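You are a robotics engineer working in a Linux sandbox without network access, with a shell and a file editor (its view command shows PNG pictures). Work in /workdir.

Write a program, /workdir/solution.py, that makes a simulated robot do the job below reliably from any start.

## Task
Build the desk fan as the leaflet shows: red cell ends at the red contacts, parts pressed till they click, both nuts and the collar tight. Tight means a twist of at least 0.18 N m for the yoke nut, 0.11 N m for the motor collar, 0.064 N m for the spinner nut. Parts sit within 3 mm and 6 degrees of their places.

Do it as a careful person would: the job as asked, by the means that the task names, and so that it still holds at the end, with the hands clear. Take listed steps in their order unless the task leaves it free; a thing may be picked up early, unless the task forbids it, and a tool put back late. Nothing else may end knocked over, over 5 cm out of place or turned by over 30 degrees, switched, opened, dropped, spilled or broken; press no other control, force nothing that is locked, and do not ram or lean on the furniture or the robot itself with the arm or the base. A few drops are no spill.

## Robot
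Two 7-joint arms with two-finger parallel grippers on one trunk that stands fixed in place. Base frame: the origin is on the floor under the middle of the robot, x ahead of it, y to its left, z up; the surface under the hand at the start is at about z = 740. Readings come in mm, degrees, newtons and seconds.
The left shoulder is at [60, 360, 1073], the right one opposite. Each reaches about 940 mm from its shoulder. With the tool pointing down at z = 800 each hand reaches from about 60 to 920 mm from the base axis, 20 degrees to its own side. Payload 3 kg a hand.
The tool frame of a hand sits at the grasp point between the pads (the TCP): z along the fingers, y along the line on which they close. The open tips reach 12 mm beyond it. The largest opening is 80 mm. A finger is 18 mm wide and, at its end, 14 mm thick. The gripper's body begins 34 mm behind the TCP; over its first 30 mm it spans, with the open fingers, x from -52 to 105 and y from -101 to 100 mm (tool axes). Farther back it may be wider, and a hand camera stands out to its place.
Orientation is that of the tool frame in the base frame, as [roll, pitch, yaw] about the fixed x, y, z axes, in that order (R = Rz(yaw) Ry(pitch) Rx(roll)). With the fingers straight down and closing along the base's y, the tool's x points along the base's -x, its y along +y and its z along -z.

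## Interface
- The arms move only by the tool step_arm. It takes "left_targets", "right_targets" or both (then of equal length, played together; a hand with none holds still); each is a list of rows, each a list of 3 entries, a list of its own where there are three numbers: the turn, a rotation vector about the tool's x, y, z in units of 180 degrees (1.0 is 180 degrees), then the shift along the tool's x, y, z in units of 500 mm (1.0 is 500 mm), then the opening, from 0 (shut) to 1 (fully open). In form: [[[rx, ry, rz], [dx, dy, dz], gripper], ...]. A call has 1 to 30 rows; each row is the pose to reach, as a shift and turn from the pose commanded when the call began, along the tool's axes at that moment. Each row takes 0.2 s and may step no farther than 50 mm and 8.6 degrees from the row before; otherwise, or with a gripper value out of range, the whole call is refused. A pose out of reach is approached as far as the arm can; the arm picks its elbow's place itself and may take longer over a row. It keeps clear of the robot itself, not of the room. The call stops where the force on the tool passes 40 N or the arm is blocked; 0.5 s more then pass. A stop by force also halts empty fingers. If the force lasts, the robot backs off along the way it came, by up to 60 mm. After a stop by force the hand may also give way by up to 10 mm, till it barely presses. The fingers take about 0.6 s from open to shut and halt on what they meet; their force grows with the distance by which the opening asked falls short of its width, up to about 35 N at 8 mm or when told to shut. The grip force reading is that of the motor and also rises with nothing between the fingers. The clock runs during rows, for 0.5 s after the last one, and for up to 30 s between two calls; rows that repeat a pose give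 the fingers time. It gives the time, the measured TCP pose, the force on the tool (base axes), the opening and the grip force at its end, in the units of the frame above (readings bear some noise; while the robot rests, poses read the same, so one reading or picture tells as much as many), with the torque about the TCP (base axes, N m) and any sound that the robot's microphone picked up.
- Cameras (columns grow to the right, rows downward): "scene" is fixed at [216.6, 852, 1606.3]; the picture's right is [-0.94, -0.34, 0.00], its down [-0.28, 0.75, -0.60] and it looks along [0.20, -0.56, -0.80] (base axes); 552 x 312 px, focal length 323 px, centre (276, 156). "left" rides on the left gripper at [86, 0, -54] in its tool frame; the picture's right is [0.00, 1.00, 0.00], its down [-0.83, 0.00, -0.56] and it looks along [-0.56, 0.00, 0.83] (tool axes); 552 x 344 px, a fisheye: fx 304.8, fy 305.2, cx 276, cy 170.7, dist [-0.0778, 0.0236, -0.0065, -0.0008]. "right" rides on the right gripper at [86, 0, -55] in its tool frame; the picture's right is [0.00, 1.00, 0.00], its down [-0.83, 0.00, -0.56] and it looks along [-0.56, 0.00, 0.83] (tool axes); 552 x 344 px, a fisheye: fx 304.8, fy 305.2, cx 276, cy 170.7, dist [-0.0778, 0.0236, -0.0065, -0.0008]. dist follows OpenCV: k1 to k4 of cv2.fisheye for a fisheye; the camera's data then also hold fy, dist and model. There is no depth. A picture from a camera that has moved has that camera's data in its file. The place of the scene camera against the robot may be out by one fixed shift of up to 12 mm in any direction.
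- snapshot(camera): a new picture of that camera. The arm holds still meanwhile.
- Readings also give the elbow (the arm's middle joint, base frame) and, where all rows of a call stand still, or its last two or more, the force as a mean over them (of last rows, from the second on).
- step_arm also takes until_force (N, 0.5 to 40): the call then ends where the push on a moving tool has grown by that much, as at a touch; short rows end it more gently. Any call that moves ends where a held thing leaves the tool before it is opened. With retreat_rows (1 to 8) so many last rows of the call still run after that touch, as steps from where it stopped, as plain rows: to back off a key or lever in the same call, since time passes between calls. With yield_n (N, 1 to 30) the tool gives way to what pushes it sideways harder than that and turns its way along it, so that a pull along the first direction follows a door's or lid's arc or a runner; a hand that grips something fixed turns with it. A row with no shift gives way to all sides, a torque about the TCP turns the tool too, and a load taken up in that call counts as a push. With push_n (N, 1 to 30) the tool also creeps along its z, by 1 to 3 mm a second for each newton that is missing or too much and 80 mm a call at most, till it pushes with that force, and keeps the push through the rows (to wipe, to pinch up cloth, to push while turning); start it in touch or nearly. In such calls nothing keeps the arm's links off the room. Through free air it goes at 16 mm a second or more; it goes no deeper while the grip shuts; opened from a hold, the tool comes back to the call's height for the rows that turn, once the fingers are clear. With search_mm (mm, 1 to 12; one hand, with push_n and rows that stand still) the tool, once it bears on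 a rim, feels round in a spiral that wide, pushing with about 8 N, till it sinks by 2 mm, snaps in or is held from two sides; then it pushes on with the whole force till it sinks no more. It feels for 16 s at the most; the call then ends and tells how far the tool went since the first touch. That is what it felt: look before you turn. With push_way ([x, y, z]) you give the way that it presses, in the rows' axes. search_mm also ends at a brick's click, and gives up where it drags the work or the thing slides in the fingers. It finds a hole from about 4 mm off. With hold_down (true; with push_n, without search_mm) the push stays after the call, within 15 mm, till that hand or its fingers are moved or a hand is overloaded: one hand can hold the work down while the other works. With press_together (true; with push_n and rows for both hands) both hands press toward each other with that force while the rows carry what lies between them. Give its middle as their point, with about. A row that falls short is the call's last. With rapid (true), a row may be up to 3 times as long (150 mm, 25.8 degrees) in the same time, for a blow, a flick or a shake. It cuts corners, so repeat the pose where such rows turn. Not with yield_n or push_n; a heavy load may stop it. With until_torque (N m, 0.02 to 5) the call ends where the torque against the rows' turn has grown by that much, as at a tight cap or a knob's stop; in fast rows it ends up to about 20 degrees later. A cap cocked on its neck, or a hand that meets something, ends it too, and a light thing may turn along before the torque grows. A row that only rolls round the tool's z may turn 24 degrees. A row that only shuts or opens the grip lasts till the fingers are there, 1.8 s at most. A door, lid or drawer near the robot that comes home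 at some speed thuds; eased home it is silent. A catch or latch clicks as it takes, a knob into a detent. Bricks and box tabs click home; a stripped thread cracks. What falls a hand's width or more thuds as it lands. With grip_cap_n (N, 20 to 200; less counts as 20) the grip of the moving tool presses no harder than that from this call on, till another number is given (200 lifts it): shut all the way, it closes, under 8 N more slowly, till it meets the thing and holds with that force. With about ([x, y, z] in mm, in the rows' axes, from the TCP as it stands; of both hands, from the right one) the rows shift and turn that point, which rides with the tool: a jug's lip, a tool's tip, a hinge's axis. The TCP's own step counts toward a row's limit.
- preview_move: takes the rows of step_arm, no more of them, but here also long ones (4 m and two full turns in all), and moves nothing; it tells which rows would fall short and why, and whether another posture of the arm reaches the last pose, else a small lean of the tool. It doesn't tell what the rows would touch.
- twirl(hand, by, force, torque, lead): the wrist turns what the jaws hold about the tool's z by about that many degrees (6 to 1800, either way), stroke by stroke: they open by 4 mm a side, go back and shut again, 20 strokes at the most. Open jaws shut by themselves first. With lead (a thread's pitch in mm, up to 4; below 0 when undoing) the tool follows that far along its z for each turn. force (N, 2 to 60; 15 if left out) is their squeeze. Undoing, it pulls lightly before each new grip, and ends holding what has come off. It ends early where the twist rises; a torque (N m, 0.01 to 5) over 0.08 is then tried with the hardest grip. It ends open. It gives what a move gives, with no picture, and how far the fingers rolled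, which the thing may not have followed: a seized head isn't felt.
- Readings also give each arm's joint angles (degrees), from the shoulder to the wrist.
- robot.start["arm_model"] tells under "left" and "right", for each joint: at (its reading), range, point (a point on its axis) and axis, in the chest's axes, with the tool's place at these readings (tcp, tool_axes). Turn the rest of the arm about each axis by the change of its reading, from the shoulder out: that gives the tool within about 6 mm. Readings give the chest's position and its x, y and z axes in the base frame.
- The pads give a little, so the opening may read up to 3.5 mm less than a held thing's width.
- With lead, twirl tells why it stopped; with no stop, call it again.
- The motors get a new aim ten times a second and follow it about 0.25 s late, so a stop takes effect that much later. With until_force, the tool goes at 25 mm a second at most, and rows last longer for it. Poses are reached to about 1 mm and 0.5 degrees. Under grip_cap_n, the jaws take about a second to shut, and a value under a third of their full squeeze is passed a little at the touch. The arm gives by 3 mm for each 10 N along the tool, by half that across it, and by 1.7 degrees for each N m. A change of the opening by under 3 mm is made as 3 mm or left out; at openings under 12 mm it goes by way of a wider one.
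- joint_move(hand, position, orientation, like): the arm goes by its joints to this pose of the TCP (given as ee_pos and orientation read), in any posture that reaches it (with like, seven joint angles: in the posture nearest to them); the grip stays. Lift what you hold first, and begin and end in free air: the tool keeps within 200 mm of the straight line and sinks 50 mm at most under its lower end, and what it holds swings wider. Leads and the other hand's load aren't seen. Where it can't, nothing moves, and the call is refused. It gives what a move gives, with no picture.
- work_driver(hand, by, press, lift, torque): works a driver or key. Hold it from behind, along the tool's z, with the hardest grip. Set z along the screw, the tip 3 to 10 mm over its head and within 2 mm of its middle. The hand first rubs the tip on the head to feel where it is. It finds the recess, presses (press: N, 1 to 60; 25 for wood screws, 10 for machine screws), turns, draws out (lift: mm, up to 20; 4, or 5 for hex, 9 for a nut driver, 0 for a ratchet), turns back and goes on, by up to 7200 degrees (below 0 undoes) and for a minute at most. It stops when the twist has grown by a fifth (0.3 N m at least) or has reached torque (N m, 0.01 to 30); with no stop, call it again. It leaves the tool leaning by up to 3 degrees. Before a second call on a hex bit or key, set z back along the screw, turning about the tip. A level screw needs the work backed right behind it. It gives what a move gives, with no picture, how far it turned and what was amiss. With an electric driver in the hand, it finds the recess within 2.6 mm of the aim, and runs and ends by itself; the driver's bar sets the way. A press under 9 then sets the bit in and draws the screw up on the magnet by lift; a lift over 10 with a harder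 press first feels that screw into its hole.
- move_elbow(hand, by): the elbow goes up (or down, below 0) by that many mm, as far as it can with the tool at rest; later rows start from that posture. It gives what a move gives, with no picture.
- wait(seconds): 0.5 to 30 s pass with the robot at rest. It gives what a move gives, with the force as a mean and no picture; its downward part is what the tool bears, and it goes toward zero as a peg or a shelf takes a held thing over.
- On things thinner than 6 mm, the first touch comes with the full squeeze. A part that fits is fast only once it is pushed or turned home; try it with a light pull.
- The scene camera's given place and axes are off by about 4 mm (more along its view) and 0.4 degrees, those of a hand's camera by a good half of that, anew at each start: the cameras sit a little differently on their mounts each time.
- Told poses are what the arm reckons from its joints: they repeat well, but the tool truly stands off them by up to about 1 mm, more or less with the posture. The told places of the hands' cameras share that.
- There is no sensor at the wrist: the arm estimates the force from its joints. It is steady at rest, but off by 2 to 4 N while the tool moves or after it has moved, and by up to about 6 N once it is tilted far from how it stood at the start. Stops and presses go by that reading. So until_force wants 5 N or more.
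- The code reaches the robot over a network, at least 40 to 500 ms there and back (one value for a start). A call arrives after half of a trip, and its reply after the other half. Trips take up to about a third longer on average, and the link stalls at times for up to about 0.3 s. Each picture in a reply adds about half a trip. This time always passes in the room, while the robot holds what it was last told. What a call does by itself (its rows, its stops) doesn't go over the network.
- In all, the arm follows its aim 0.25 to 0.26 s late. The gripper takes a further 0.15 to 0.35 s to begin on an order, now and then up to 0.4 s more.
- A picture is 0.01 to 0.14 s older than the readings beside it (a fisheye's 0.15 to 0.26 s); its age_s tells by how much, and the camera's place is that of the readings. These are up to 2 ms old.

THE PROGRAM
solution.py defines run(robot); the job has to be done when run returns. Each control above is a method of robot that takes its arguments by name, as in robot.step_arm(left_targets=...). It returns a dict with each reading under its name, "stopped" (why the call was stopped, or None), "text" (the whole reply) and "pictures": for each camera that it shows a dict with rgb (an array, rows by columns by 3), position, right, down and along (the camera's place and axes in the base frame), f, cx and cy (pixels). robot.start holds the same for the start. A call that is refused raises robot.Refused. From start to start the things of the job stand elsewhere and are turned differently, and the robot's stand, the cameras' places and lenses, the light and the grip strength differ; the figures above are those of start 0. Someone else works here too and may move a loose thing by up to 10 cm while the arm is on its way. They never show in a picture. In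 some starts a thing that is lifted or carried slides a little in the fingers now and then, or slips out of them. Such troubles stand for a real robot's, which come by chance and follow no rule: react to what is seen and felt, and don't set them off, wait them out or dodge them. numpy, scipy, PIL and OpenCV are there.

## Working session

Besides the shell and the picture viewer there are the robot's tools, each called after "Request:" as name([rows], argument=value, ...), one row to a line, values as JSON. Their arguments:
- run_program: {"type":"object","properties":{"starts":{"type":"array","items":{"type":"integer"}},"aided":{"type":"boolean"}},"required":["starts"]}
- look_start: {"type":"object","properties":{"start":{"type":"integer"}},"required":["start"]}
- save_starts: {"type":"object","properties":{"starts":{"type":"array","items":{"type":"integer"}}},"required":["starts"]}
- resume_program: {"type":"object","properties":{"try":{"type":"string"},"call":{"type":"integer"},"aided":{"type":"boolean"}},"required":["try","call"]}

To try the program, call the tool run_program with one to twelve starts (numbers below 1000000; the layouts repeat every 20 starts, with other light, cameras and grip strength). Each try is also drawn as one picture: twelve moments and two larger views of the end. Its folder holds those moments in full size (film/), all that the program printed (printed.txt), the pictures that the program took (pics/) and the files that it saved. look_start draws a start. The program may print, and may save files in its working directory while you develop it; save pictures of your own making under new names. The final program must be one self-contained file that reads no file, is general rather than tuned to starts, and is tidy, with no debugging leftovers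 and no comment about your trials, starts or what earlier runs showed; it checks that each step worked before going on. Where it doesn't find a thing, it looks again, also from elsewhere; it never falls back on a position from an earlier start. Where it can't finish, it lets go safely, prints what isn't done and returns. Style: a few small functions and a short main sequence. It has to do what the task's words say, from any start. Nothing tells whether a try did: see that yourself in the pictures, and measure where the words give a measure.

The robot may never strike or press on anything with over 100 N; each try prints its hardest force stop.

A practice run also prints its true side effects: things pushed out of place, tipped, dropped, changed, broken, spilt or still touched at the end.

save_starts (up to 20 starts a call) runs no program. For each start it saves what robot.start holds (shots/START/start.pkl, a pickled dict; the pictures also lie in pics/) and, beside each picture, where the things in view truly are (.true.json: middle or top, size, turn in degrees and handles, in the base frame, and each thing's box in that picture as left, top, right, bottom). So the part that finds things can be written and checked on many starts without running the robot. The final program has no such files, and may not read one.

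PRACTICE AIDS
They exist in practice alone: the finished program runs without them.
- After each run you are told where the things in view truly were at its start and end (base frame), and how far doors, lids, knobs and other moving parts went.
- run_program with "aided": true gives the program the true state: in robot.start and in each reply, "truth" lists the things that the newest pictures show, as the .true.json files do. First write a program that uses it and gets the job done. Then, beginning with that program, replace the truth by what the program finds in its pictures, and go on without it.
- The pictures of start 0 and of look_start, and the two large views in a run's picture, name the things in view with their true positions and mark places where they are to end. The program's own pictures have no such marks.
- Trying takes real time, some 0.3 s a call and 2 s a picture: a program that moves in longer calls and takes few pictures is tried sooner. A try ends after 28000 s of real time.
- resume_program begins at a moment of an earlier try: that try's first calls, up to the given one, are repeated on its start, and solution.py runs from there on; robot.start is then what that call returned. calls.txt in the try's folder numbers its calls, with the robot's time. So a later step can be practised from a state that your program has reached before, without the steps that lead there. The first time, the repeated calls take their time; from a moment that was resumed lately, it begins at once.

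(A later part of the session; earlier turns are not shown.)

```bash
cd /workdir; cp -r src old/src_ctx8; wc -l src/*
```

```text
  111 src/a_geom.py
   96 src/b_kin.py
  115 src/c_hand.py
  283 src/d_see.py
  165 src/e_parts.py
  118 src/ea_find.py
  221 src/f_bench.py
  387 src/g_work.py
   34 src/h_job.py
   18 src/z_main.py
 1548 total
```

```bash
cd /workdir; cat src/g_work.py
```

```text
# ---------------------------------------------------------------- looking

def measure(bench, part, views, freedom, least=0.0, starts=(), reaches=(10, 6, 4, 3, 2), loyalty=1.0, **options):
    """Corrects a part's pose from pictures, beginning at that pose and at other starts.

    The fit that shows most of the part's edges and paints counts. Returns that score, which has to reach the least.
    The paint of a held part is left out, as it lies in the hand's shadow."""
    others = [thing.item for thing in bench.things([part, *part.riders]) if apart(thing.pose, part.pose) < 250]
    fits = []
    for start in (part.pose, *starts):
        motion, edges = fit(part.items(start), views, freedom, others, reaches=reaches, **options)
        paint = paint_share(part.items(motion @ start), views, others) if part in bench.things() else 1
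        fits.append((edges * np.sqrt(paint), motion @ start))
    score, pose = max(fits, key=lambda entry: entry[0] * (loyalty if entry is fits[0] else 1))
    check(score >= least * 0.9 ** bench.setbacks, f"the {part.name} is not where it should be")
    part.move_to(pose)
    return score


def leeway(part, spread, lift=0.0):
    """The freedom of a part that slides and turns on the table, or in all ways if it lies on something else.
    With lift, several views also tell its height."""
    loose = spread * part.is_aloft()
    return spread, spread, max(lift, loose), loose, loose, spread * (len(part.rests()) > 1)


def viewpoints(bench, hand, target, distance, yaws):
    """Tool poses from which a hand's camera looks at a point."""
    cloud = bench.cloud()
    for yaw in yaws:
        for tilt in (10, 25, -10, 40):
            tool = turn(z=hand.chain.bearing(shift(*target)) - hand.chain.sense * yaw) @ turn(y=tilt) @ DOWN
            tool = shift(*(target - apply(tool, CAMERA + distance * GAZE))) @ tool
            if bench.can_stand(hand, raised(tool, -25), 80, cloud):
                yield tool
                break


def look_round(bench, hands, target, distance, count):
    """Pictures of a point from several sides, by the first of the hands that can take enough."""
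    yaws = (0, 90, -90, 170, 45, -45) if count > 2 else (60, -40, 0, 120, -90)
    choices = [(hand, list(islice(viewpoints(bench, hand, target, far, yaws), count))) for far in (distance, distance + 50) for hand in hands]
    hand, tools = max(choices, key=lambda choice: min(len(choice[1]), 2 + count // 4))
    check(tools, "there is no room to look")
    views = []
    for tool in sorted(tools, key=lambda tool: hand.chain.posture(tool)[6]):
        bench.travel(hand, tool, 80)
        views.append(hand.look())
    return views


def survey(bench):
    """Looks over the whole table, each time from other places, and finds the foot and all loose things."""
    aside, views = np.array([(0, 0), (-35, 45), (20, -40)][bench.surveys % 3]), []
    bench.surveys += 1
    for hand, rows in ((bench.right, (-260, 0)), (bench.left, (250, 520))):
        for y, way in zip(rows, (1, -1)):
            for x, tilt in ((370, 30), (520, 25), (670, 18))[::way]:
                tool = shift(*(x, y) + aside, HIGH) @ turn(y=tilt) @ DOWN
                if hand.chain.slack(hand.chain.posture(tool)) > 3:
                    bench.travel(hand, tool, 80)
                    views.append(hand.look())
    plan = Plan(views)
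    bench.leaflet.pose = find_leaflet(plan)
    plan.area = plan.bound(bench.leaflet.pose)
    bench.spots = plan.grid[::12, ::12][ndimage.binary_erosion(plan.area, iterations=30)[::12, ::12]][:, :2]
    found = identify([part for part in bench.parts if part not in bench.foot.riders], plan)
    for part, pose in found.items():
        part.move_to(pose)
    cells = [pose for part, pose in found.items() if part.beds]
    if len(cells) == 2 and apart(*cells) < 50:
        bench.tray.pose = shift(*(cells[0] + cells[1])[:2, 3] / 2, TABLE) @ turn(z=heading(cells[0]))


def all_rests(part):
    """All ways in which a part may rest where it is."""
    middle = span(apply(part.pose, part.cloud))[0]
    return [shift(*(middle - span(apply(rest, part.cloud))[0])) @ rest for rest in part.rests()]


def calibrate(bench, hand, parts):
    """Finds how a hand's camera sits on its mount, from one of some parts seen from all sides and from the fingers."""
    part = parts[bench.setbacks % len(parts)]
    check(part.pose is not None, f"the {part.name} was not found")
    views = look_round(bench, [hand], part.pose[:3, 3] + 15 * UP, 190, 4)
    loose = 2.5, 2.5, 2.5, 0.3, 0.3, 0.3
    measure(bench, part, views, leeway(part, 5), mount_freedom=loose, reaches=(16, 12, 8))
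    measure(bench, part, views[::2], leeway(part, 3), starts=all_rests(part))
    measure(bench, part, views, leeway(part, 3), 0.55, mount_freedom=loose, reaches=(8, 6, 4, 3, 2, 2))
    hand.mount_error = inv(views[0].told) @ views[0].pose


def rim_clarity(part, pose, views):
    """How clearly the views show a part's rim at a pose. A middling value if none of them faces it."""
    clear = [np.full(6, 0.47)]
    for view in views:
        points, tangents = visible_edges([part.side.rim], pose, view, [(part.shape, pose)])
        sight = apply(inv(pose), view.eye) - points
        facing = np.abs(sight[:, 2]) > 0.3 * np.linalg.norm(sight, axis=1)
        if facing.any():
            clear.append(find_edges(view, apply(pose, points[facing]), tangents[facing] @ pose[:3, :3].T, 1.5)[1])
    return np.concatenate(clear).mean()


def inspect(bench, part):
    """Looks closely at the foot or a loose part, to be sure that it is there and how it lies."""
    check(part.pose is not None, f"the {part.name} was not found")
    points = part.points()
    middle, size = (points.min(0) + points.max(0)) / 2, np.ptp(points, axis=0).max()
    views = look_round(bench, bench.hands, middle, 130 + size / 2, 3 if len(part.attitudes()) > 1 else 2)
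    starts = likeliest(part, all_rests(part), views, 9, 8 if part.riders else 16)
    measure(bench, part, views, leeway(part, 5), 0.25, starts, reaches=(14, 9, 5, 3, 2))
    if part.tumbled and part.side and part.side.rim:
        ends = part.pose, part.pose @ shift(z=part.cloud[:, 2].max()) @ turn(y=180)
        part.pose = max(ends, key=lambda pose: rim_clarity(part, pose, views))
    measure(bench, part, views, leeway(part, 1, 0.5), reaches=(4, 3, 2))
    part.settle()


def follow_foot(bench, views, turned=0.0):
    """Finds the foot with all that is on it again, after it may have slid a little or turned clockwise."""
    starts = [bench.foot.pose @ turn(z=-angle) for angle in np.arange(6, turned + 3, 6)]
    measure(bench, bench.foot, views, leeway(bench.foot, 3, 0.5 * (len(views) > 1)), 0.22, starts, reaches=(12, 8, 5, 3, 2))
    bench.foot.settle()


def regard(bench, hand):
    """Takes a picture and finds how the held part sits in the fingers now. It may have slid, or swung if it hangs aside."""
    part, view = hand.held, hand.look()
    part.pose, view.load = hand.pose @ hand.hold, ()
    starts = [raised(part.pose, z) for z in (-4, 4)]
    starts += [hand.pose @ turn(y=angle) @ hand.hold for angle in (-12, -8, -4, 4, 8, 12) if part.hangs]
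    measure(bench, part, [view], (0.1, 0.2, 0.5, 0.1, 0.25 + 2 * part.hangs, 0.1), 0.15, starts, loyalty=1.3, pivot=upright(hand.pose))
    hand.hold = inv(hand.pose) @ part.pose
    view.load = hand.load()
    return view


# ---------------------------------------------------------------- taking and putting down

def pick(bench, part, move):
    hand, grip, part.pose = move.hand, inv(move.source) @ move.pick, move.source
    bench.travel(hand, raised(move.pick, 55), move.width + 2 * GAP)
    from_above = hand.look()
    measure(bench, part, [from_above], leeway(part, 2), 0.25)
    tool = part.pose @ grip
    hand.approach(tool)
    check(apart(hand.pose, tool) < 2.5, f"the fingers met something on their way to the {part.name}")
    measure(bench, part, [from_above, hand.look()], leeway(part, 1, 0.5), reaches=(5, 3, 2))
    hand.grip(0)
    check((0.8 if move.home else 0.4) * move.width - 1 < hand.width < move.width + 2.5, f"the fingers missed the {part.name}")
    pivot = shift(*part.pose[:3, 3] - hand.pose[:3, 3]) @ upright(hand.pose)
    measure(bench, part, [hand.look()], np.multiply(leeway(part, 1, 1), (0.25, 1, 0.25, 1, 1, 1)), reaches=(6, 4, 3, 2), pivot=pivot)
    hand.held, hand.hold, hand.held_width = part, inv(hand.pose) @ part.pose, hand.width
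    hand.way_back = move._replace(goal=part.pose, result=part.pose, home=False)
    hand.rise(30)


def release(hand):
    hand.held = None
    hand.go(hand.eased())
    hand.grip(max(hand.width + 7, 14))
    hand.rise(40)


def put_down(bench, move):
    hand, part = move.hand, move.hand.held
    tool = move.goal @ inv(hand.hold)
    tool = raised(tool, too_low(tool))
    bench.travel(hand, raised(tool, 25))
    hand.approach(tool)
    part.pose = move.result
    release(hand)


def carry_off(bench, part, *avoid):
    """Sets a part on a free spot, far from the poses to avoid."""
    inspect(bench, part)
    move = next(bench.put_downs(part, part.pose, avoid=avoid), None)
    check(move, f"there is no way to move the {part.name} aside")
    pick(bench, part, move)
    put_down(bench, move)


def make_room(bench, part):
    """Moves away the loose thing that crowds a part most, or its seat if there is no room at that."""
    place = part.pose if bench.has_room_at_seat(part) else part.home

    def crowding(other):
        points = other.points()
        return (points[:, 2] - np.linalg.norm(points[:, :2] - place[:2, 3], axis=1) / 1.5).max()

    other = max(bench.things([part, bench.foot, *bench.foot.riders, *bench.fixtures]), key=crowding, default=None)
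    check(other and apart(other.pose, place) < 220, f"there is no way to grip the {part.name}")
    carry_off(bench, other, part.pose, part.home)


def fetch(bench, part):
    """Takes a part with the left hand as it is needed, if need be by way of other places on the table."""
    for _ in range(7):
        inspect(bench, part)
        move = bench.has_room_at_seat(part) and bench.plan(part)
        if not move:
            make_room(bench, part)
            continue
        pick(bench, part, move)
        if move.home:
            return move
        put_down(bench, move)
    raise Trouble(f"the {part.name} could not be brought to its seat")


# ---------------------------------------------------------------- mounting

ASIDES = (0, 0), (0, 0), (1, 0), (-1, 0), (0, 0.9), (0, -0.9), (2, 0), (-2, 0), (1, 1), (-1, -1), (1, -1), (-1, 1)


def line_up(bench, part, seat, aside):
    """Brings the held part to hover over its seat, or a little aside. Returns its pose on that seat."""
    hand, views = bench.left, []
    for height in (65, 15):
        bench.travel(hand, raised(part.onto.pose @ seat, part.entry + height) @ inv(hand.hold))
        views.append(regard(bench, hand))
    measure(bench, bench.foot, views, (0.5, 0.5, 0.2, 0, 0, 0.3), 0.25, reaches=(7, 5, 3, 2))
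    goal = part.onto.pose @ seat
    hand.hover(shift(*upright(hand.pose)[:2, :2] @ aside, part.entry + 2) @ goal)
    return goal


def sink(bench, part, goal):
    """Lowers the hovering part with no more than a light push. Tells whether it went in."""
    hand, within = bench.left, 3.5 if part.press else 2
    gap = lambda: (hand.pose @ hand.hold - goal)[2, 3]
    hand.lower(raised(hand.aim, -gap() - (0 if part.short else 1 if part.hangs else 3)), 7)
    if part.hangs:
        regard(bench, hand)
    before = np.inf
    while not part.hangs and within < gap() < before - 0.8:
        before = gap()
        hand.push(9)
    log('  gap', part.name, gap(), (hand.pose @ hand.hold - goal)[:2, 3], lean(inv(goal) @ hand.pose @ hand.hold), hand.force, hand.clicks)
    return gap() <= within and lean(inv(goal) @ hand.pose @ hand.hold) < 3


def press(hand, part):
    """Pushes harder and harder until there is a click, and tells whether there was."""
    for force in range(12, part.press + 1, 6):
        hand.push(force)
        if hand.clicks:
            return True
    hand.rise(-2)
    return hand.clicks > 0


def set_in(bench, part, move):
    """Sets the held part on its seat, or on the start of its thread, and presses it home if the fingers can."""
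    hand, seat = bench.left, inv(part.onto.pose) @ move.goal
    hand.clicks = 0
    for aside in ASIDES:
        goal = raised(line_up(bench, part, seat, aside), part.thread.length if part.thread else 0)
        went_in = sink(bench, part, goal)
        if went_in and part.press and not part.short and not part.hangs:
            went_in = press(hand, part)
            log('  pressed', part.name, (hand.pose @ hand.hold - goal)[2, 3], hand.force, hand.clicks)
        if went_in or hand.clicks and part.press:
            part.pose = raised(goal, -part.short)
            bench.foot.riders.append(part)
            release(hand)
            part.fast = part.press > 0 and hand.clicks > 0
            return
    raise Trouble(f"the {part.name} does not go in")


def check_seat(bench, part, condition, trouble):
    """A part that isn't on its seat as it should be counts as loose again, to be found and set in anew."""
    if not condition:
        bench.foot.riders.remove(part)
        part.tumbled = True
        raise Trouble(trouble)


def press_home(bench, part):
    """Presses a part that lies on its seat till it clicks: a wide one with the palm, others with the shut fingers."""
    hand, cloud = bench.left, bench.cloud([part])
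    reach, opening, yaws, tilts = (-34.5, 60, ALONG_X, TILTS[:1]) if part.hangs else (12, 0, ANY_YAW, TILTS[:3])
    spot = shift(*part.home[:2, 3], part.points()[:, 2].max() + reach)
    tools = [spot @ turn(z=heading(part.pose) + yaw) @ turn(y=tilt) @ DOWN for tilt in tilts for yaw in yaws]
    tools.sort(key=lambda tool: hand.chain.strain(tool) + 3 * angle_between(tool, upright(tool)) + angle_between(tool, hand.pose) / 10)
    tool = next((tool for tool in tools if bench.can_stand(hand, tool, opening, cloud)), None)
    check(tool is not None, f"there is no room to press the {part.name}")
    bench.travel(hand, raised(tool, part.short + 15), opening)
    hand.lower(raised(tool, -2), 7)
    log('  touch', part.name, hand.pose[2, 3] - tool[2, 3], hand.force, hand.clicks)
    part.fast = hand.pose[2, 3] - tool[2, 3] < part.short + 5 and press(hand, part)
    log('  pressed', part.name, hand.pose[2, 3] - tool[2, 3], hand.force, hand.clicks)
    hand.rise(60)
    check_seat(bench, part, part.fast, f"the {part.name} did not click")


def stroke_window(bench, hand, part):
    """The tool pose and the angle of the longest stroke for which there is room round a nut."""
    point, width, _ = part.grips[0]
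    cloud, angles = bench.cloud([part]), np.arange(0, 360, 2)
    tools = [part.home @ shift(*point) @ DOWN @ turn(z=angle) for angle in angles]
    free = np.array([comes_down(raised(tool, -1.5), width + 9, cloud) for tool in tools])
    for stroke in (70, 46, 26, 22):
        room_for = ndimage.minimum_filter1d(free, stroke // 2 + 4, mode="wrap")
        middles = [tools[k] for k in np.flatnonzero(room_for & np.roll(room_for, 1) | room_for & (stroke < 26))]
        middles = [tool for tool in middles if hand.chain.strain(tool) < np.inf]
        for middle in sorted(middles, key=hand.chain.strain):
            ends = [middle @ turn(z=side * stroke / 2) for side in SIDES]
            if all(bench.can_stand(hand, end, width + 9, cloud) for end in ends):
                return ends[0], stroke
    raise Trouble(f"there is no room to turn the {part.name}")


def look_at_nut(bench, hand, part, turned):
    """Lifts the hand off a nut and follows the foot. Returns how far the nut is above its seat."""
    hand.rise(70, rest=2)
    view = hand.look()
    follow_foot(bench, [view], turned)
    measure(bench, part, [view], (0, 0, 2, 0, 0, 0), reaches=(6, 4, 3, 2))
    return part.pose[2, 3] - part.home[2, 3]


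def tighten(bench, part):
    """Turns a nut down in strokes. The hand pushes as it turns, which holds the foot against the twist."""
    hand, thread, width = bench.left, part.thread, part.grips[0][1]
    opening, readings, twists, start = width + 9, [], [0.0], None
    for count in range(1, 200):
        if start is None:
            start, angle = stroke_window(bench, hand, part)
            bench.travel(hand, raised(start, 70), opening)
            check(hand.approach(start), f"the fingers met something on their way to the {part.name}")
        firm = twists[-1] > 0.14
        turned = min(angle, 26) if firm else angle
        hand.play([hand.aim] * (5 if firm else 3) + rolls(hand.aim, turned), 0, push_n=thread.push if firm else 6)
        check(abs(hand.width - width) < 4, f"the fingers missed the {part.name}")
        part.turned += turned / 360
        readings.append(hand.torque[2])
        twists.append(readings[-1] - np.median(readings))
        log('  stroke', count, angle, 'firm' * int(firm), 'Tz', readings[-1], twists[-1], 'z', hand.pose[2, 3] - start[2, 3], hand.force, hand.width)
        eased = hand.eased()
        if twists[-1] <= 0.14 and count % 6:
            back = rolls(eased, -turned)
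            hand.play([eased] * 2 + back + between(back[-1], start), [0] + [opening] * (len(back) + 1 + len(between(back[-1], start))))
            continue
        hand.play([eased] * 2, [0, opening])
        height, start = look_at_nut(bench, hand, part, turned if twists[-1] > 0.14 else 0), None
        log('  height', height, part.turned); truth(part.name, 'foot')
        if min(twists[-3:-1]) > 0.14 and min(twists[-2:]) > thread.twist + 0.12:
            part.fast = part.turned > 0.6 * thread.turns
            return check(part.fast, f"the {part.name} is tight too early")
        check(count * angle < 1.5 * thread.turns * 360 + 200, f"the {part.name} does not get tight")


def confirm(bench, part):
    """Looks at the fan as it is now, to follow the foot and to see that a part that is still free is on its seat."""
    target = np.r_[bench.foot.pose[:2, 3], bench.foot.points()[:, 2].max() - 25]
    views = look_round(bench, [bench.left], target, 185, 2)
    follow_foot(bench, views)
    if not part.fast:
        height = part.pose[2, 3]
        score = measure(bench, part, views, (0.5, 0.5, 1, 0, 0, 1.0 * (part.spins != ANY_YAW)), reaches=(5, 3, 2))
        log('  seat', part.name, (inv(part.home) @ part.pose)[:3, 3], round(wrap(heading(inv(part.home) @ part.pose), 180), 1))
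        check_seat(bench, part, score > 0.22, f"the {part.name} is not on its seat")
        part.pose = at_height(part.pose, height)


def mount(bench, part):
    if not bench.foot.riders and not bench.foot_is_handy():
        carry_off(bench, bench.foot, bench.foot.pose)
        inspect(bench, bench.foot)
    elif bench.setbacks:
        inspect(bench, bench.foot)
    part.tumbled |= bench.setbacks > 2
    if part not in bench.foot.riders:
        set_in(bench, part, fetch(bench, part))
    if part.press and not part.fast:
        press_home(bench, part)
    confirm(bench, part)
    if part.thread and not part.fast:
        tighten(bench, part)
        part.pose = part.home
        confirm(bench, part)
```

```bash
cd /workdir; cat src/h_job.py src/z_main.py
```

```text
# ---------------------------------------------------------------- the job

def let_go(bench):
    """Puts back what a hand holds, and lifts the hands off the work."""
    for hand in bench.hands:
        hand.aim = hand.eased() if hand.force[2] < 4 else hand.aim
        if hand.held:
            hand.grip(0)
            hand.rise(45)
            put_down(bench, hand.way_back)
        elif hand not in bench.parked:
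            release(hand)


def insist(bench, step, *things):
    """Does a step. After a setback it lets go, looks over the table anew and tries again."""
    for bench.setbacks in range(7):
        try:
            if bench.setbacks:
                let_go(bench)
                survey(bench)
            return step(bench, *things)
        except (Trouble, bench.left.robot.Refused) as trouble:
            print(f"Setback: {trouble}")
    raise Trouble("too many setbacks")


def find_all(bench):
    if not bench.setbacks:
        survey(bench)
    missing = [part.name for part in bench.parts if part.pose is None]
    check(not missing or bench.setbacks > 1, f"not found: {', '.join(missing)}")


def run(robot):
    bench = Bench(robot)
    to_do = bench.parts[1:]
    try:
        insist(bench, find_all)
        insist(bench, calibrate, bench.right, bench.named("guard", "cover", "foot"))
        insist(bench, calibrate, bench.left, bench.named("foot"))
        insist(bench, find_all)
        while to_do:
            insist(bench, mount, to_do[0])
            to_do.pop(0)
    except Trouble:
        print("Not done:", ", ".join(part.name for part in to_do))
    for step in (let_go, lambda bench: bench.park(bench.left)):
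        with suppress(Trouble, robot.Refused):
            step(bench)
```

```bash
cd /workdir; cat src/a_geom.py src/c_hand.py src/f_bench.py
```

```text
from collections import namedtuple
from contextlib import suppress
from functools import cached_property
from itertools import islice, product

import numpy as np
import cv2
from scipy import ndimage
from scipy.optimize import linear_sum_assignment
from scipy.spatial import cKDTree
from scipy.spatial.transform import Rotation

TABLE = 740.4
HIGH = 1050.0
UP = np.array([0.0, 0.0, 1.0])


class Trouble(Exception):
    """A step did not work as it should."""


def check(condition, trouble):
    if not condition:
        raise Trouble(trouble)


# ---------------------------------------------------------------- poses (4 x 4, mm and degrees)

def shift(x=0.0, y=0.0, z=0.0):
    pose = np.eye(4)
    pose[:3, 3] = x, y, z
    return pose


def turn(x=0.0, y=0.0, z=0.0):
    """The turn about the given rotation vector."""
    pose = np.eye(4)
    pose[:3, :3] = cv2.Rodrigues(np.radians([float(x), float(y), float(z)]))[0]
    return pose


def inv(pose):
    back = np.eye(4)
    back[:3, :3] = pose[:3, :3].T
    back[:3, 3] = -pose[:3, :3].T @ pose[:3, 3]
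    return back


def apply(pose, points):
    return np.asarray(points, float) @ pose[:3, :3].T + pose[:3, 3]


def rotvec(pose):
    return Rotation.from_matrix(pose[:3, :3]).as_rotvec(degrees=True)


def heading(pose):
    return np.degrees(np.arctan2(pose[1, 0], pose[0, 0]))


def lean(pose):
    """How far the z axis of a pose is from upright."""
    return np.degrees(np.arccos(np.clip(pose[2, 2], -1, 1)))


def wrap(angle, period=360.0):
    return (angle + period / 2) % period - period / 2


def raised(pose, by):
    return shift(z=by) @ pose


def at_height(pose, z):
    return raised(pose, z - pose[2, 3])


def apart(a, b):
    return float(np.linalg.norm(a[:3, 3] - b[:3, 3]))


def angle_between(a, b):
    return float(np.linalg.norm(rotvec(inv(a) @ b)))


DOWN = np.diag([-1.0, 1.0, -1.0, 1.0])


def swing_and_twist(tool):
    """Splits a tool pose into its tilt from straight down and its yaw."""
    axis = np.cross(-UP, tool[:3, 2])
    size = np.linalg.norm(axis)
    swing = axis / max(size, 1e-9) * np.degrees(np.arctan2(size, -tool[2, 2]))
    return swing, heading(turn(*-swing) @ tool @ DOWN)


def upright(tool):
    return shift(*tool[:3, 3]) @ turn(z=swing_and_twist(tool)[1]) @ DOWN


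def rolls(tool, angle):
    """Poses that roll a tool about its own axis."""
    count = int(np.ceil(abs(angle) / 23.5))
    return [tool @ turn(z=angle * (k + 1) / count) for k in range(count)]


def between(start, goal, step=45.0):
    """Poses on the straight way to the goal."""
    change = rotvec(inv(start) @ goal)
    count = int(np.ceil(max(apart(start, goal) / step, np.linalg.norm(change) / 8) - 1e-6))
    return [shift(*(goal[:3, 3] - start[:3, 3]) * s) @ start @ turn(*change * s) for s in np.linspace(0, 1, count + 1)[1:]]


GIVE = 0.38


class Hand:
    """One arm with its gripper and camera. All goals are tool poses in the base frame."""

    def __init__(self, robot, side):
        self.robot, self.side = robot, side
        self.chain = Chain(robot.start["arm_model"][side], np.array(robot.start["chest position"]))
        self.mount_error, self.clicks = np.eye(4), 0
        self.held = self.hold = self.held_width = self.way_back = None
        self.read(robot.start)
        self.aim = self.pose
        self.opening = 80.0 if self.width > 78 else 0.0

    def listen(self, reply):
        self.clicks += (reply.get("heard") or "").count("snap")
        return reply

    def read(self, reply):
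        value = lambda name: np.array(reply[f"{self.side}_{name}"], float)
        self.pose = shift(*value("ee_pos"))
        self.pose[:3, :3] = Rotation.from_euler("xyz", value("orientation"), degrees=True).as_matrix()
        self.joints, self.width = value("joint angles"), float(value("gripper_width"))
        self.force, self.torque = value("ft_force"), value("torque")
        return self.listen(reply)

    def is_at(self, goal):
        return apart(self.pose, goal) < 4 and angle_between(self.pose, goal) < 2.5

    def check_hold(self):
        if self.held and self.opening == 0 and self.width < 0.6 * self.held_width:
            part, self.held = self.held, None
            part.pose, part.tumbled = part.rested(self.pose @ self.hold), True
            raise Trouble(f"the {part.name} slipped out of the fingers")

    def play(self, poses, opening=None, **options):
        """Runs through the poses, one a row, and tells whether it came to their end."""
        openings = np.broadcast_to(self.opening if opening is None else np.clip(opening, 0, 80), len(poses))
        for first in range(0, len(poses), 30):
            batch = list(zip(poses, openings))[first:first + 30]
            rows = [[(rotvec(step) / 180).tolist(), (step[:3, 3] / 500).tolist(), float(width) / 80]
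                    for pose, width in batch for step in [inv(self.aim) @ pose]]
            stopped = self.read(self.robot.step_arm(**{f"{self.side}_targets": rows}, **options))["stopped"]
            last, self.opening = batch[-1]
            self.aim = self.pose if stopped or "search_mm" in options else shift(*last[:3, 3]) @ turn(*rotvec(last))
            if "push_n" in options and not stopped:
                self.aim = at_height(self.aim, self.pose[2, 3] - GIVE * max(self.force[2], 0))
            self.check_hold()
            if stopped:
                return False
        return True

    def go(self, goal, rest=0, step=45, **options):
        return self.play((between(self.aim, goal, step) or [goal]) + [goal] * rest, **options)

    def rise(self, by, **options):
        return self.go(raised(self.aim, by), **options)

    def grip(self, opening):
        self.play([self.aim], opening)

    def push(self, force, rows=5, **options):
        """Pushes straight down for a while."""
        self.play([self.aim] * rows, push_n=force, push_way=(-self.aim[2, :3]).tolist(), **options)

    def eased(self):
        """The aim at which the hand stays where it is without pushing."""
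        return at_height(self.aim, self.pose[2, 3])

    def lower(self, goal, force=9, step=45):
        """Goes to the goal or as far as a touch lets it. A touch that is only felt once doesn't count."""
        for _ in range(4):
            before = self.pose
            if self.go(goal, step=step, until_force=force):
                return True
            if apart(before, self.pose) < 0.8:
                break
        return False

    def approach(self, goal):
        """Comes down on the goal gently, and on the last bit makes up for what the arm lags behind its aim."""
        return self.lower(raised(goal, 7)) and self.lower(goal @ inv(self.pose) @ self.aim, step=1.5)

    def hover(self, goal):
        """Brings what it holds exactly to a pose. The arm ignores tiny steps, so it corrects in little hops."""
        self.lower(goal @ inv(self.hold))
        for _ in range(4):
            miss = (goal - self.pose @ self.hold)[:2, 3]
            if np.hypot(*miss) < 0.3:
                break
            aim = shift(*0.7 * miss) @ self.aim
            self.play([raised(aim, 6), raised(aim, 6), raised(aim, 3), aim])

    def swing(self, goal):
        """Goes by the joints, high over the table, into the elbow-up posture above the goal."""
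        top = at_height(goal, max(HIGH, goal[2, 3]))
        over = next((tool for tool in [top, *between(top, upright(top))] if self.chain.posture(tool) is not None), None)
        check(over is not None, "a pose is out of reach")
        joints = self.chain.posture(over)
        self.aim = self.pose
        self.rise(max(0, HIGH - self.aim[2, 3]))
        angles = Rotation.from_matrix(over[:3, :3]).as_euler("xyz", degrees=True)
        reply = self.read(self.robot.joint_move(hand=self.side, position=over[:3, 3].tolist(), orientation=angles.tolist(), like=joints.tolist()))
        self.aim = self.pose if reply["stopped"] else over
        self.check_hold()

    def load(self):
        return [(self.held.shape, self.pose @ self.hold)] if self.held else []

    def look(self):
        picture = self.listen(self.robot.snapshot(camera=self.side))["pictures"][self.side]
        return View(dict(picture, tool=self.pose, width=self.width), self.mount_error, self.load())


# ---------------------------------------------------------------- what is where, and what the hands can do

# A part's pose before it is taken, the tool's pose and the width there, the part's pose when let go and at rest.
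Move = namedtuple("Move", "cost hand source pick width goal result home")
GAP = 5.0


class Bench:
    """The table as far as it is known."""

    def __init__(self, robot):
        self.left, self.right = self.hands = Hand(robot, "left"), Hand(robot, "right")
        self.parts = make_parts()
        self.foot = self.parts[0]
        self.leaflet, self.tray = self.fixtures = make_fixtures()
        self.spots, self.parked = None, set()
        self.surveys = self.setbacks = 0

    def named(self, *names):
        return [part for name in names for part in self.parts if part.name == name]

    def things(self, but=()):
        held = [hand.held for hand in self.hands]
        return [part for part in self.parts + self.fixtures if part.pose is not None and part not in (*but, *held)]

    def cloud(self, but=()):
        return np.vstack([np.zeros((1, 3))] + [apply(part.pose, part.cloud) for part in self.things(but)])

    def travel(self, hand, goal, opening=None):
        """Takes a hand to the goal, no higher than needed. The other one gets out of the way first."""
        self.park(self.right if hand is self.left else self.left)
        self.parked.discard(hand)
        self.lead(hand, goal, opening)

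    def park(self, hand):
        if hand not in self.parked:
            self.lead(hand, shift(*hand.chain.shoulder[:2], 1100) @ turn(z=55 if hand is self.left else -55) @ shift(400) @ DOWN)
            self.parked.add(hand)

    def lead(self, hand, goal, opening=None):
        """Leads a hand along a free route; by its joints where there is none or the arm falls short."""
        if apart(hand.aim, hand.pose) > 2.5:
            hand.aim = hand.pose
        legs = self.free_route(hand, goal) if hand.held or abs(hand.joints[2]) < 50 else None
        if legs:
            check(hand.play(sum(legs, []) + [goal] * 2, opening), "the arm was stopped on its way")
        if not legs or not hand.is_at(goal):
            hand.swing(goal)
            check(hand.play(between(hand.aim, goal) + [goal] * 2, opening) and hand.is_at(goal), "the arm did not get there")

    def free_route(self, hand, goal):
        cloud, floor = self.cloud(), max(hand.aim[2, 3], goal[2, 3])
        if apart(hand.aim, goal) > 80:
            hanging = max((tool[2, 3] - apply(tool @ hand.hold, hand.held.cloud)[:, 2].min()
                           for tool in (hand.aim, goal) if hand.held), default=0)
            floor = max(floor, TABLE + 60 + max(15, hanging))
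        for height in np.arange(floor, 1200, 30):
            legs = hand.chain.route(hand.joints, hand.aim, goal, height)
            if legs and all(room(WIDE_HAND, tool, cloud) > 18 and (not hand.held or room(hand.held.shape, tool @ hand.hold, cloud) > 18)
                            for tool in legs[1]):
                return legs
        return None

    # ---- planning

    def foot_is_handy(self):
        """Whether the foot stands clear of the leaflet, and where the left hand can work on it from straight above."""
        middle = self.foot.pose[:2, 3]
        clear = np.linalg.norm(self.leaflet.points()[:, :2] - middle, axis=1).min()
        return clear > 100 and 380 < np.linalg.norm(middle - self.left.chain.shoulder[:2]) < 750

    def can_stand(self, hand, tool, opening, cloud):
        """Whether a hand can come down to a tool pose without touching anything."""
        if too_low(tool) > 0.2:
            return False
        joints = hand.chain.posture(tool)
        if hand.chain.slack(joints) < 5 or hand.chain.slack(hand.chain.solve(raised(tool, 70), joints)) < 3:
            return False
        return arm_room(hand.chain, joints, cloud) > 10 and comes_down(tool, opening, cloud)

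    def moves(self, hand, part, picks, goals, home=False):
        """The ways for a hand to take a part by one of the picks to one of the goals (cost, pose let go, pose at rest)."""
        others = self.cloud([part])
        around = np.vstack([others, apply(picks[0][1], part.cloud)])
        holds = np.array([inv(source) @ tool for _, source, tool, _ in picks])
        places = np.array([goal for _, goal, _ in goals]).reshape(-1, 4, 4) @ holds[:, None]
        drops = too_low(places)
        chance = np.random.default_rng(self.setbacks).uniform(0, 15 * self.setbacks, len(picks))
        costs = np.add.outer(chance + [cost + hand.chain.strain(tool) for cost, _, tool, _ in picks], [goal[0] for goal in goals]) + 30 * drops ** 2
        can_pick, tried = {}, set()
        for k, n in zip(*np.unravel_index(np.argsort(costs, axis=None, kind="stable"), costs.shape)):
            _, source, pick, width = picks[k]
            if k not in can_pick:
                can_pick[k] = self.can_stand(hand, pick, width + 2 * GAP, around)
            if can_pick[k] and drops[k, n] < 8:
                place = raised(places[k, n], drops[k, n])
                key = (np.round(place, 2) + 0.0).tobytes()
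                if key not in tried and self.can_stand(hand, place, width + 4, others) and can_carry(hand.chain, pick, place):
                    yield Move(costs[k, n] + hand.chain.strain(place), hand, source, pick, width, *goals[n][1:], home)
                tried.add(key)

    def free_spots(self, part, near, avoid, count=8):
        """Bare places on the table that the left hand reaches well, far from the poses to avoid."""
        grid = self.spots
        for pose in avoid:
            grid = grid[np.linalg.norm(grid - pose[:2, 3], axis=1) > 200]
        out = np.linalg.norm(grid - self.left.chain.shoulder[:2], axis=1)
        cloud, radius = self.cloud([part]), np.linalg.norm(part.cloud[:, :2], axis=1).max()
        gap = cKDTree(cloud[:, :2]).query(grid)[0] - radius
        cost = np.linalg.norm(grid - near[:2, 3], axis=1) / 3 + np.abs(out - 560) / 2 - 2 * np.minimum(gap, 70)
        spots = []
        for k in np.argsort(cost):
            if gap[k] > 22 and 400 < out[k] < 740 and all(np.linalg.norm(grid[k] - spot) > 65 for spot in spots):
                spots.append(grid[k])
        return spots[:count]

    def put_downs(self, part, pose, tip=False, avoid=()):
        """The handiest moves that set a part on a free spot, as it lies or tipped by a quarter turn toward standing."""
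        rest = part.nearest_rest(pose)
        rest = part.rested(turn(z=-heading(rest)) @ shift(*-rest[:3, 3]) @ rest)
        leaning = [(0, rest)]
        if tip:
            tilt, way = (0, np.sign(rest[2, 1])) if part.stage(pose) == 1 else (part.side.tilts[1], 1)
            rest = part.rested(turn(x=tilt))
            leaning = [(20 * left, part.rested(turn(x=tilt + way * left))) for left in (6, 12, 18, 24)]
        spots = [(15 * rank + abs(yaw) / 10, shift(*spot) @ turn(z=heading(pose) + yaw))
                 for rank, spot in enumerate(self.free_spots(part, pose, avoid)) for yaw in range(-180, 180, 30)]
        goals = [(far + awkward, spot @ attitude, spot @ rest) for far, spot in spots for awkward, attitude in leaning]
        picks = list(grips(part, pose, TILTS, rough=not tip))
        for hand in self.hands:
            yield from handiest(self.moves(hand, part, picks, goals))

    def onward(self, part, pose):
        """The handiest moves that bring a part on: to its seat if it stands, else toward standing."""
        if part.stage(pose):
            return self.put_downs(part, pose, tip=True)
        homes = [raised(part.home, part.short) @ turn(z=spin) for spin in part.spins]
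        return handiest(self.moves(self.left, part, list(grips(part, pose, part.tilts)), [(0, home, home) for home in homes], home=True))

    def has_room_at_seat(self, part):
        cloud = self.cloud([part])
        return any(self.can_stand(self.left, tool, width + 4, cloud) for _, _, tool, width in grips(part, raised(part.home, part.short), part.tilts))

    def plan(self, part):
        """The next move for a part: one that brings it to its seat, or after which it can be brought on."""
        for moves in ([] if part.is_aloft() else self.onward(part, part.pose), self.put_downs(part, part.pose)):
            for move in moves:
                if move.home or any(self.onward(part, move.result)):
                    return move
        return None


def handiest(moves):
    return sorted(islice(moves, 14), key=lambda move: move.cost)


def can_carry(chain, pick, place):
    return chain.route(chain.posture(pick), pick, place, max(pick[2, 3], place[2, 3]) + 90) is not None


def rough_grips(part, pose):
    """Grips across the middle of a lying part at any yaw. They do to carry it, though it may turn in them."""
    points = apply(pose, part.cloud)
    for yaw in ANY_YAW:
        frame = shift(*points.mean(0)) @ turn(z=heading(pose) + yaw)
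        x, y, _ = apply(inv(frame), points).T
        low, high = y[np.abs(x) < 10].min(), y[np.abs(x) < 10].max()
        if high - low < 68:
            yield 150 + 4 * abs(wrap(yaw, 90)), apply(inv(pose) @ frame, (0, (low + high) / 2, 0)), high - low, (yaw,)


def grips(part, pose, tilts, rough=False):
    """Each way to grip a part: its cost, the part's pose or one that looks the same, the tool's pose, the width."""
    stage = part.stage(pose)
    choices = [(0, *grip) for grip in ([(part.side.point, part.side.width, ALONG_X)] if stage else part.grips)]
    if rough and not part.hangs and (stage == 1 or part.beds):
        choices += rough_grips(part, pose)
    sources = [pose @ turn(z=spin) for spin in (part.spins[::2] if stage == 2 else (0,))]
    for source, tilt, (cost, point, width, yaws) in product(sources, tilts, choices):
        corner = 12 * np.cos(np.radians(tilt)) + 9 * abs(np.sin(np.radians(tilt)))
        for yaw in yaws:
            tool = shift(*apply(source, point)) @ turn(z=heading(source) + yaw) @ turn(y=tilt) @ DOWN
            yield cost + 3 * abs(tilt), source, raised(tool, max(corner - 12, TABLE + 1.5 + corner - tool[2, 3])), width


def room(shape, pose, cloud):
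    """How far a shape keeps from a cloud of points."""
    local = apply(inv(pose), cloud[(np.abs(cloud - pose[:3, 3]).max(1) < 180) & (cloud[:, 2] > pose[2, 3] - 80)])
    return min(solid.distance(local).min(initial=100.0) for solid in shape)


def comes_down(tool, opening, cloud):
    """Whether a hand on its way straight down to a pose misses all points of a cloud."""
    body = cloud[(np.abs(cloud[:, :2] - tool[:2, 3]).max(1) < 190) & (cloud[:, 2] > TABLE + table_room(tool, HAND_BODY) - 3)]
    tips = cloud[(np.abs(cloud[:, :2] - tool[:2, 3]).max(1) < 45 + opening / 2) & (cloud[:, 2] > tool[2, 3] - 18)]
    for points, boxes, margin in ((tips, finger_shape(opening), 0.6), (body, HAND_BODY, 2.0)):
        for box in boxes:
            enter, leave = slab(apply(inv(tool), points), -tool[2, :3], box.low - margin, box.high + margin)
            if np.any(np.maximum(enter.max(1), 0) < leave.min(1)):
                return False
    return True


def table_room(tools, boxes):
    corners = np.array([(box.low, box.high) for box in boxes])
    return tools[..., 2, 3] - TABLE + (corners * tools[..., None, None, 2, :3]).min(-2).sum(-1).min(-1)


def too_low(tools):
    """By how much tool poses have to be raised to keep the hand off the table."""
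    return np.maximum(0, np.maximum(1.2 - table_room(tools, WIDE_HAND), 2.7 - table_room(tools, HAND_BODY)))


def arm_room(chain, joints, cloud):
    """How far the wrist and the forearm keep from the table, the other arm and a cloud of points."""
    tool, points, _ = chain.forward(joints)
    spine = np.vstack([np.linspace(points[3], points[5], 7), apply(tool, (0, 0, -195))])
    other_arm = np.linalg.norm(spine[:, :2] - chain.shoulder[:2] * [1, -1], axis=1).min() - 160
    return min(spine[:, 2].min() - TABLE, other_arm, cKDTree(spine).query(cloud[::8])[0].min(initial=200.0)) - 70
```

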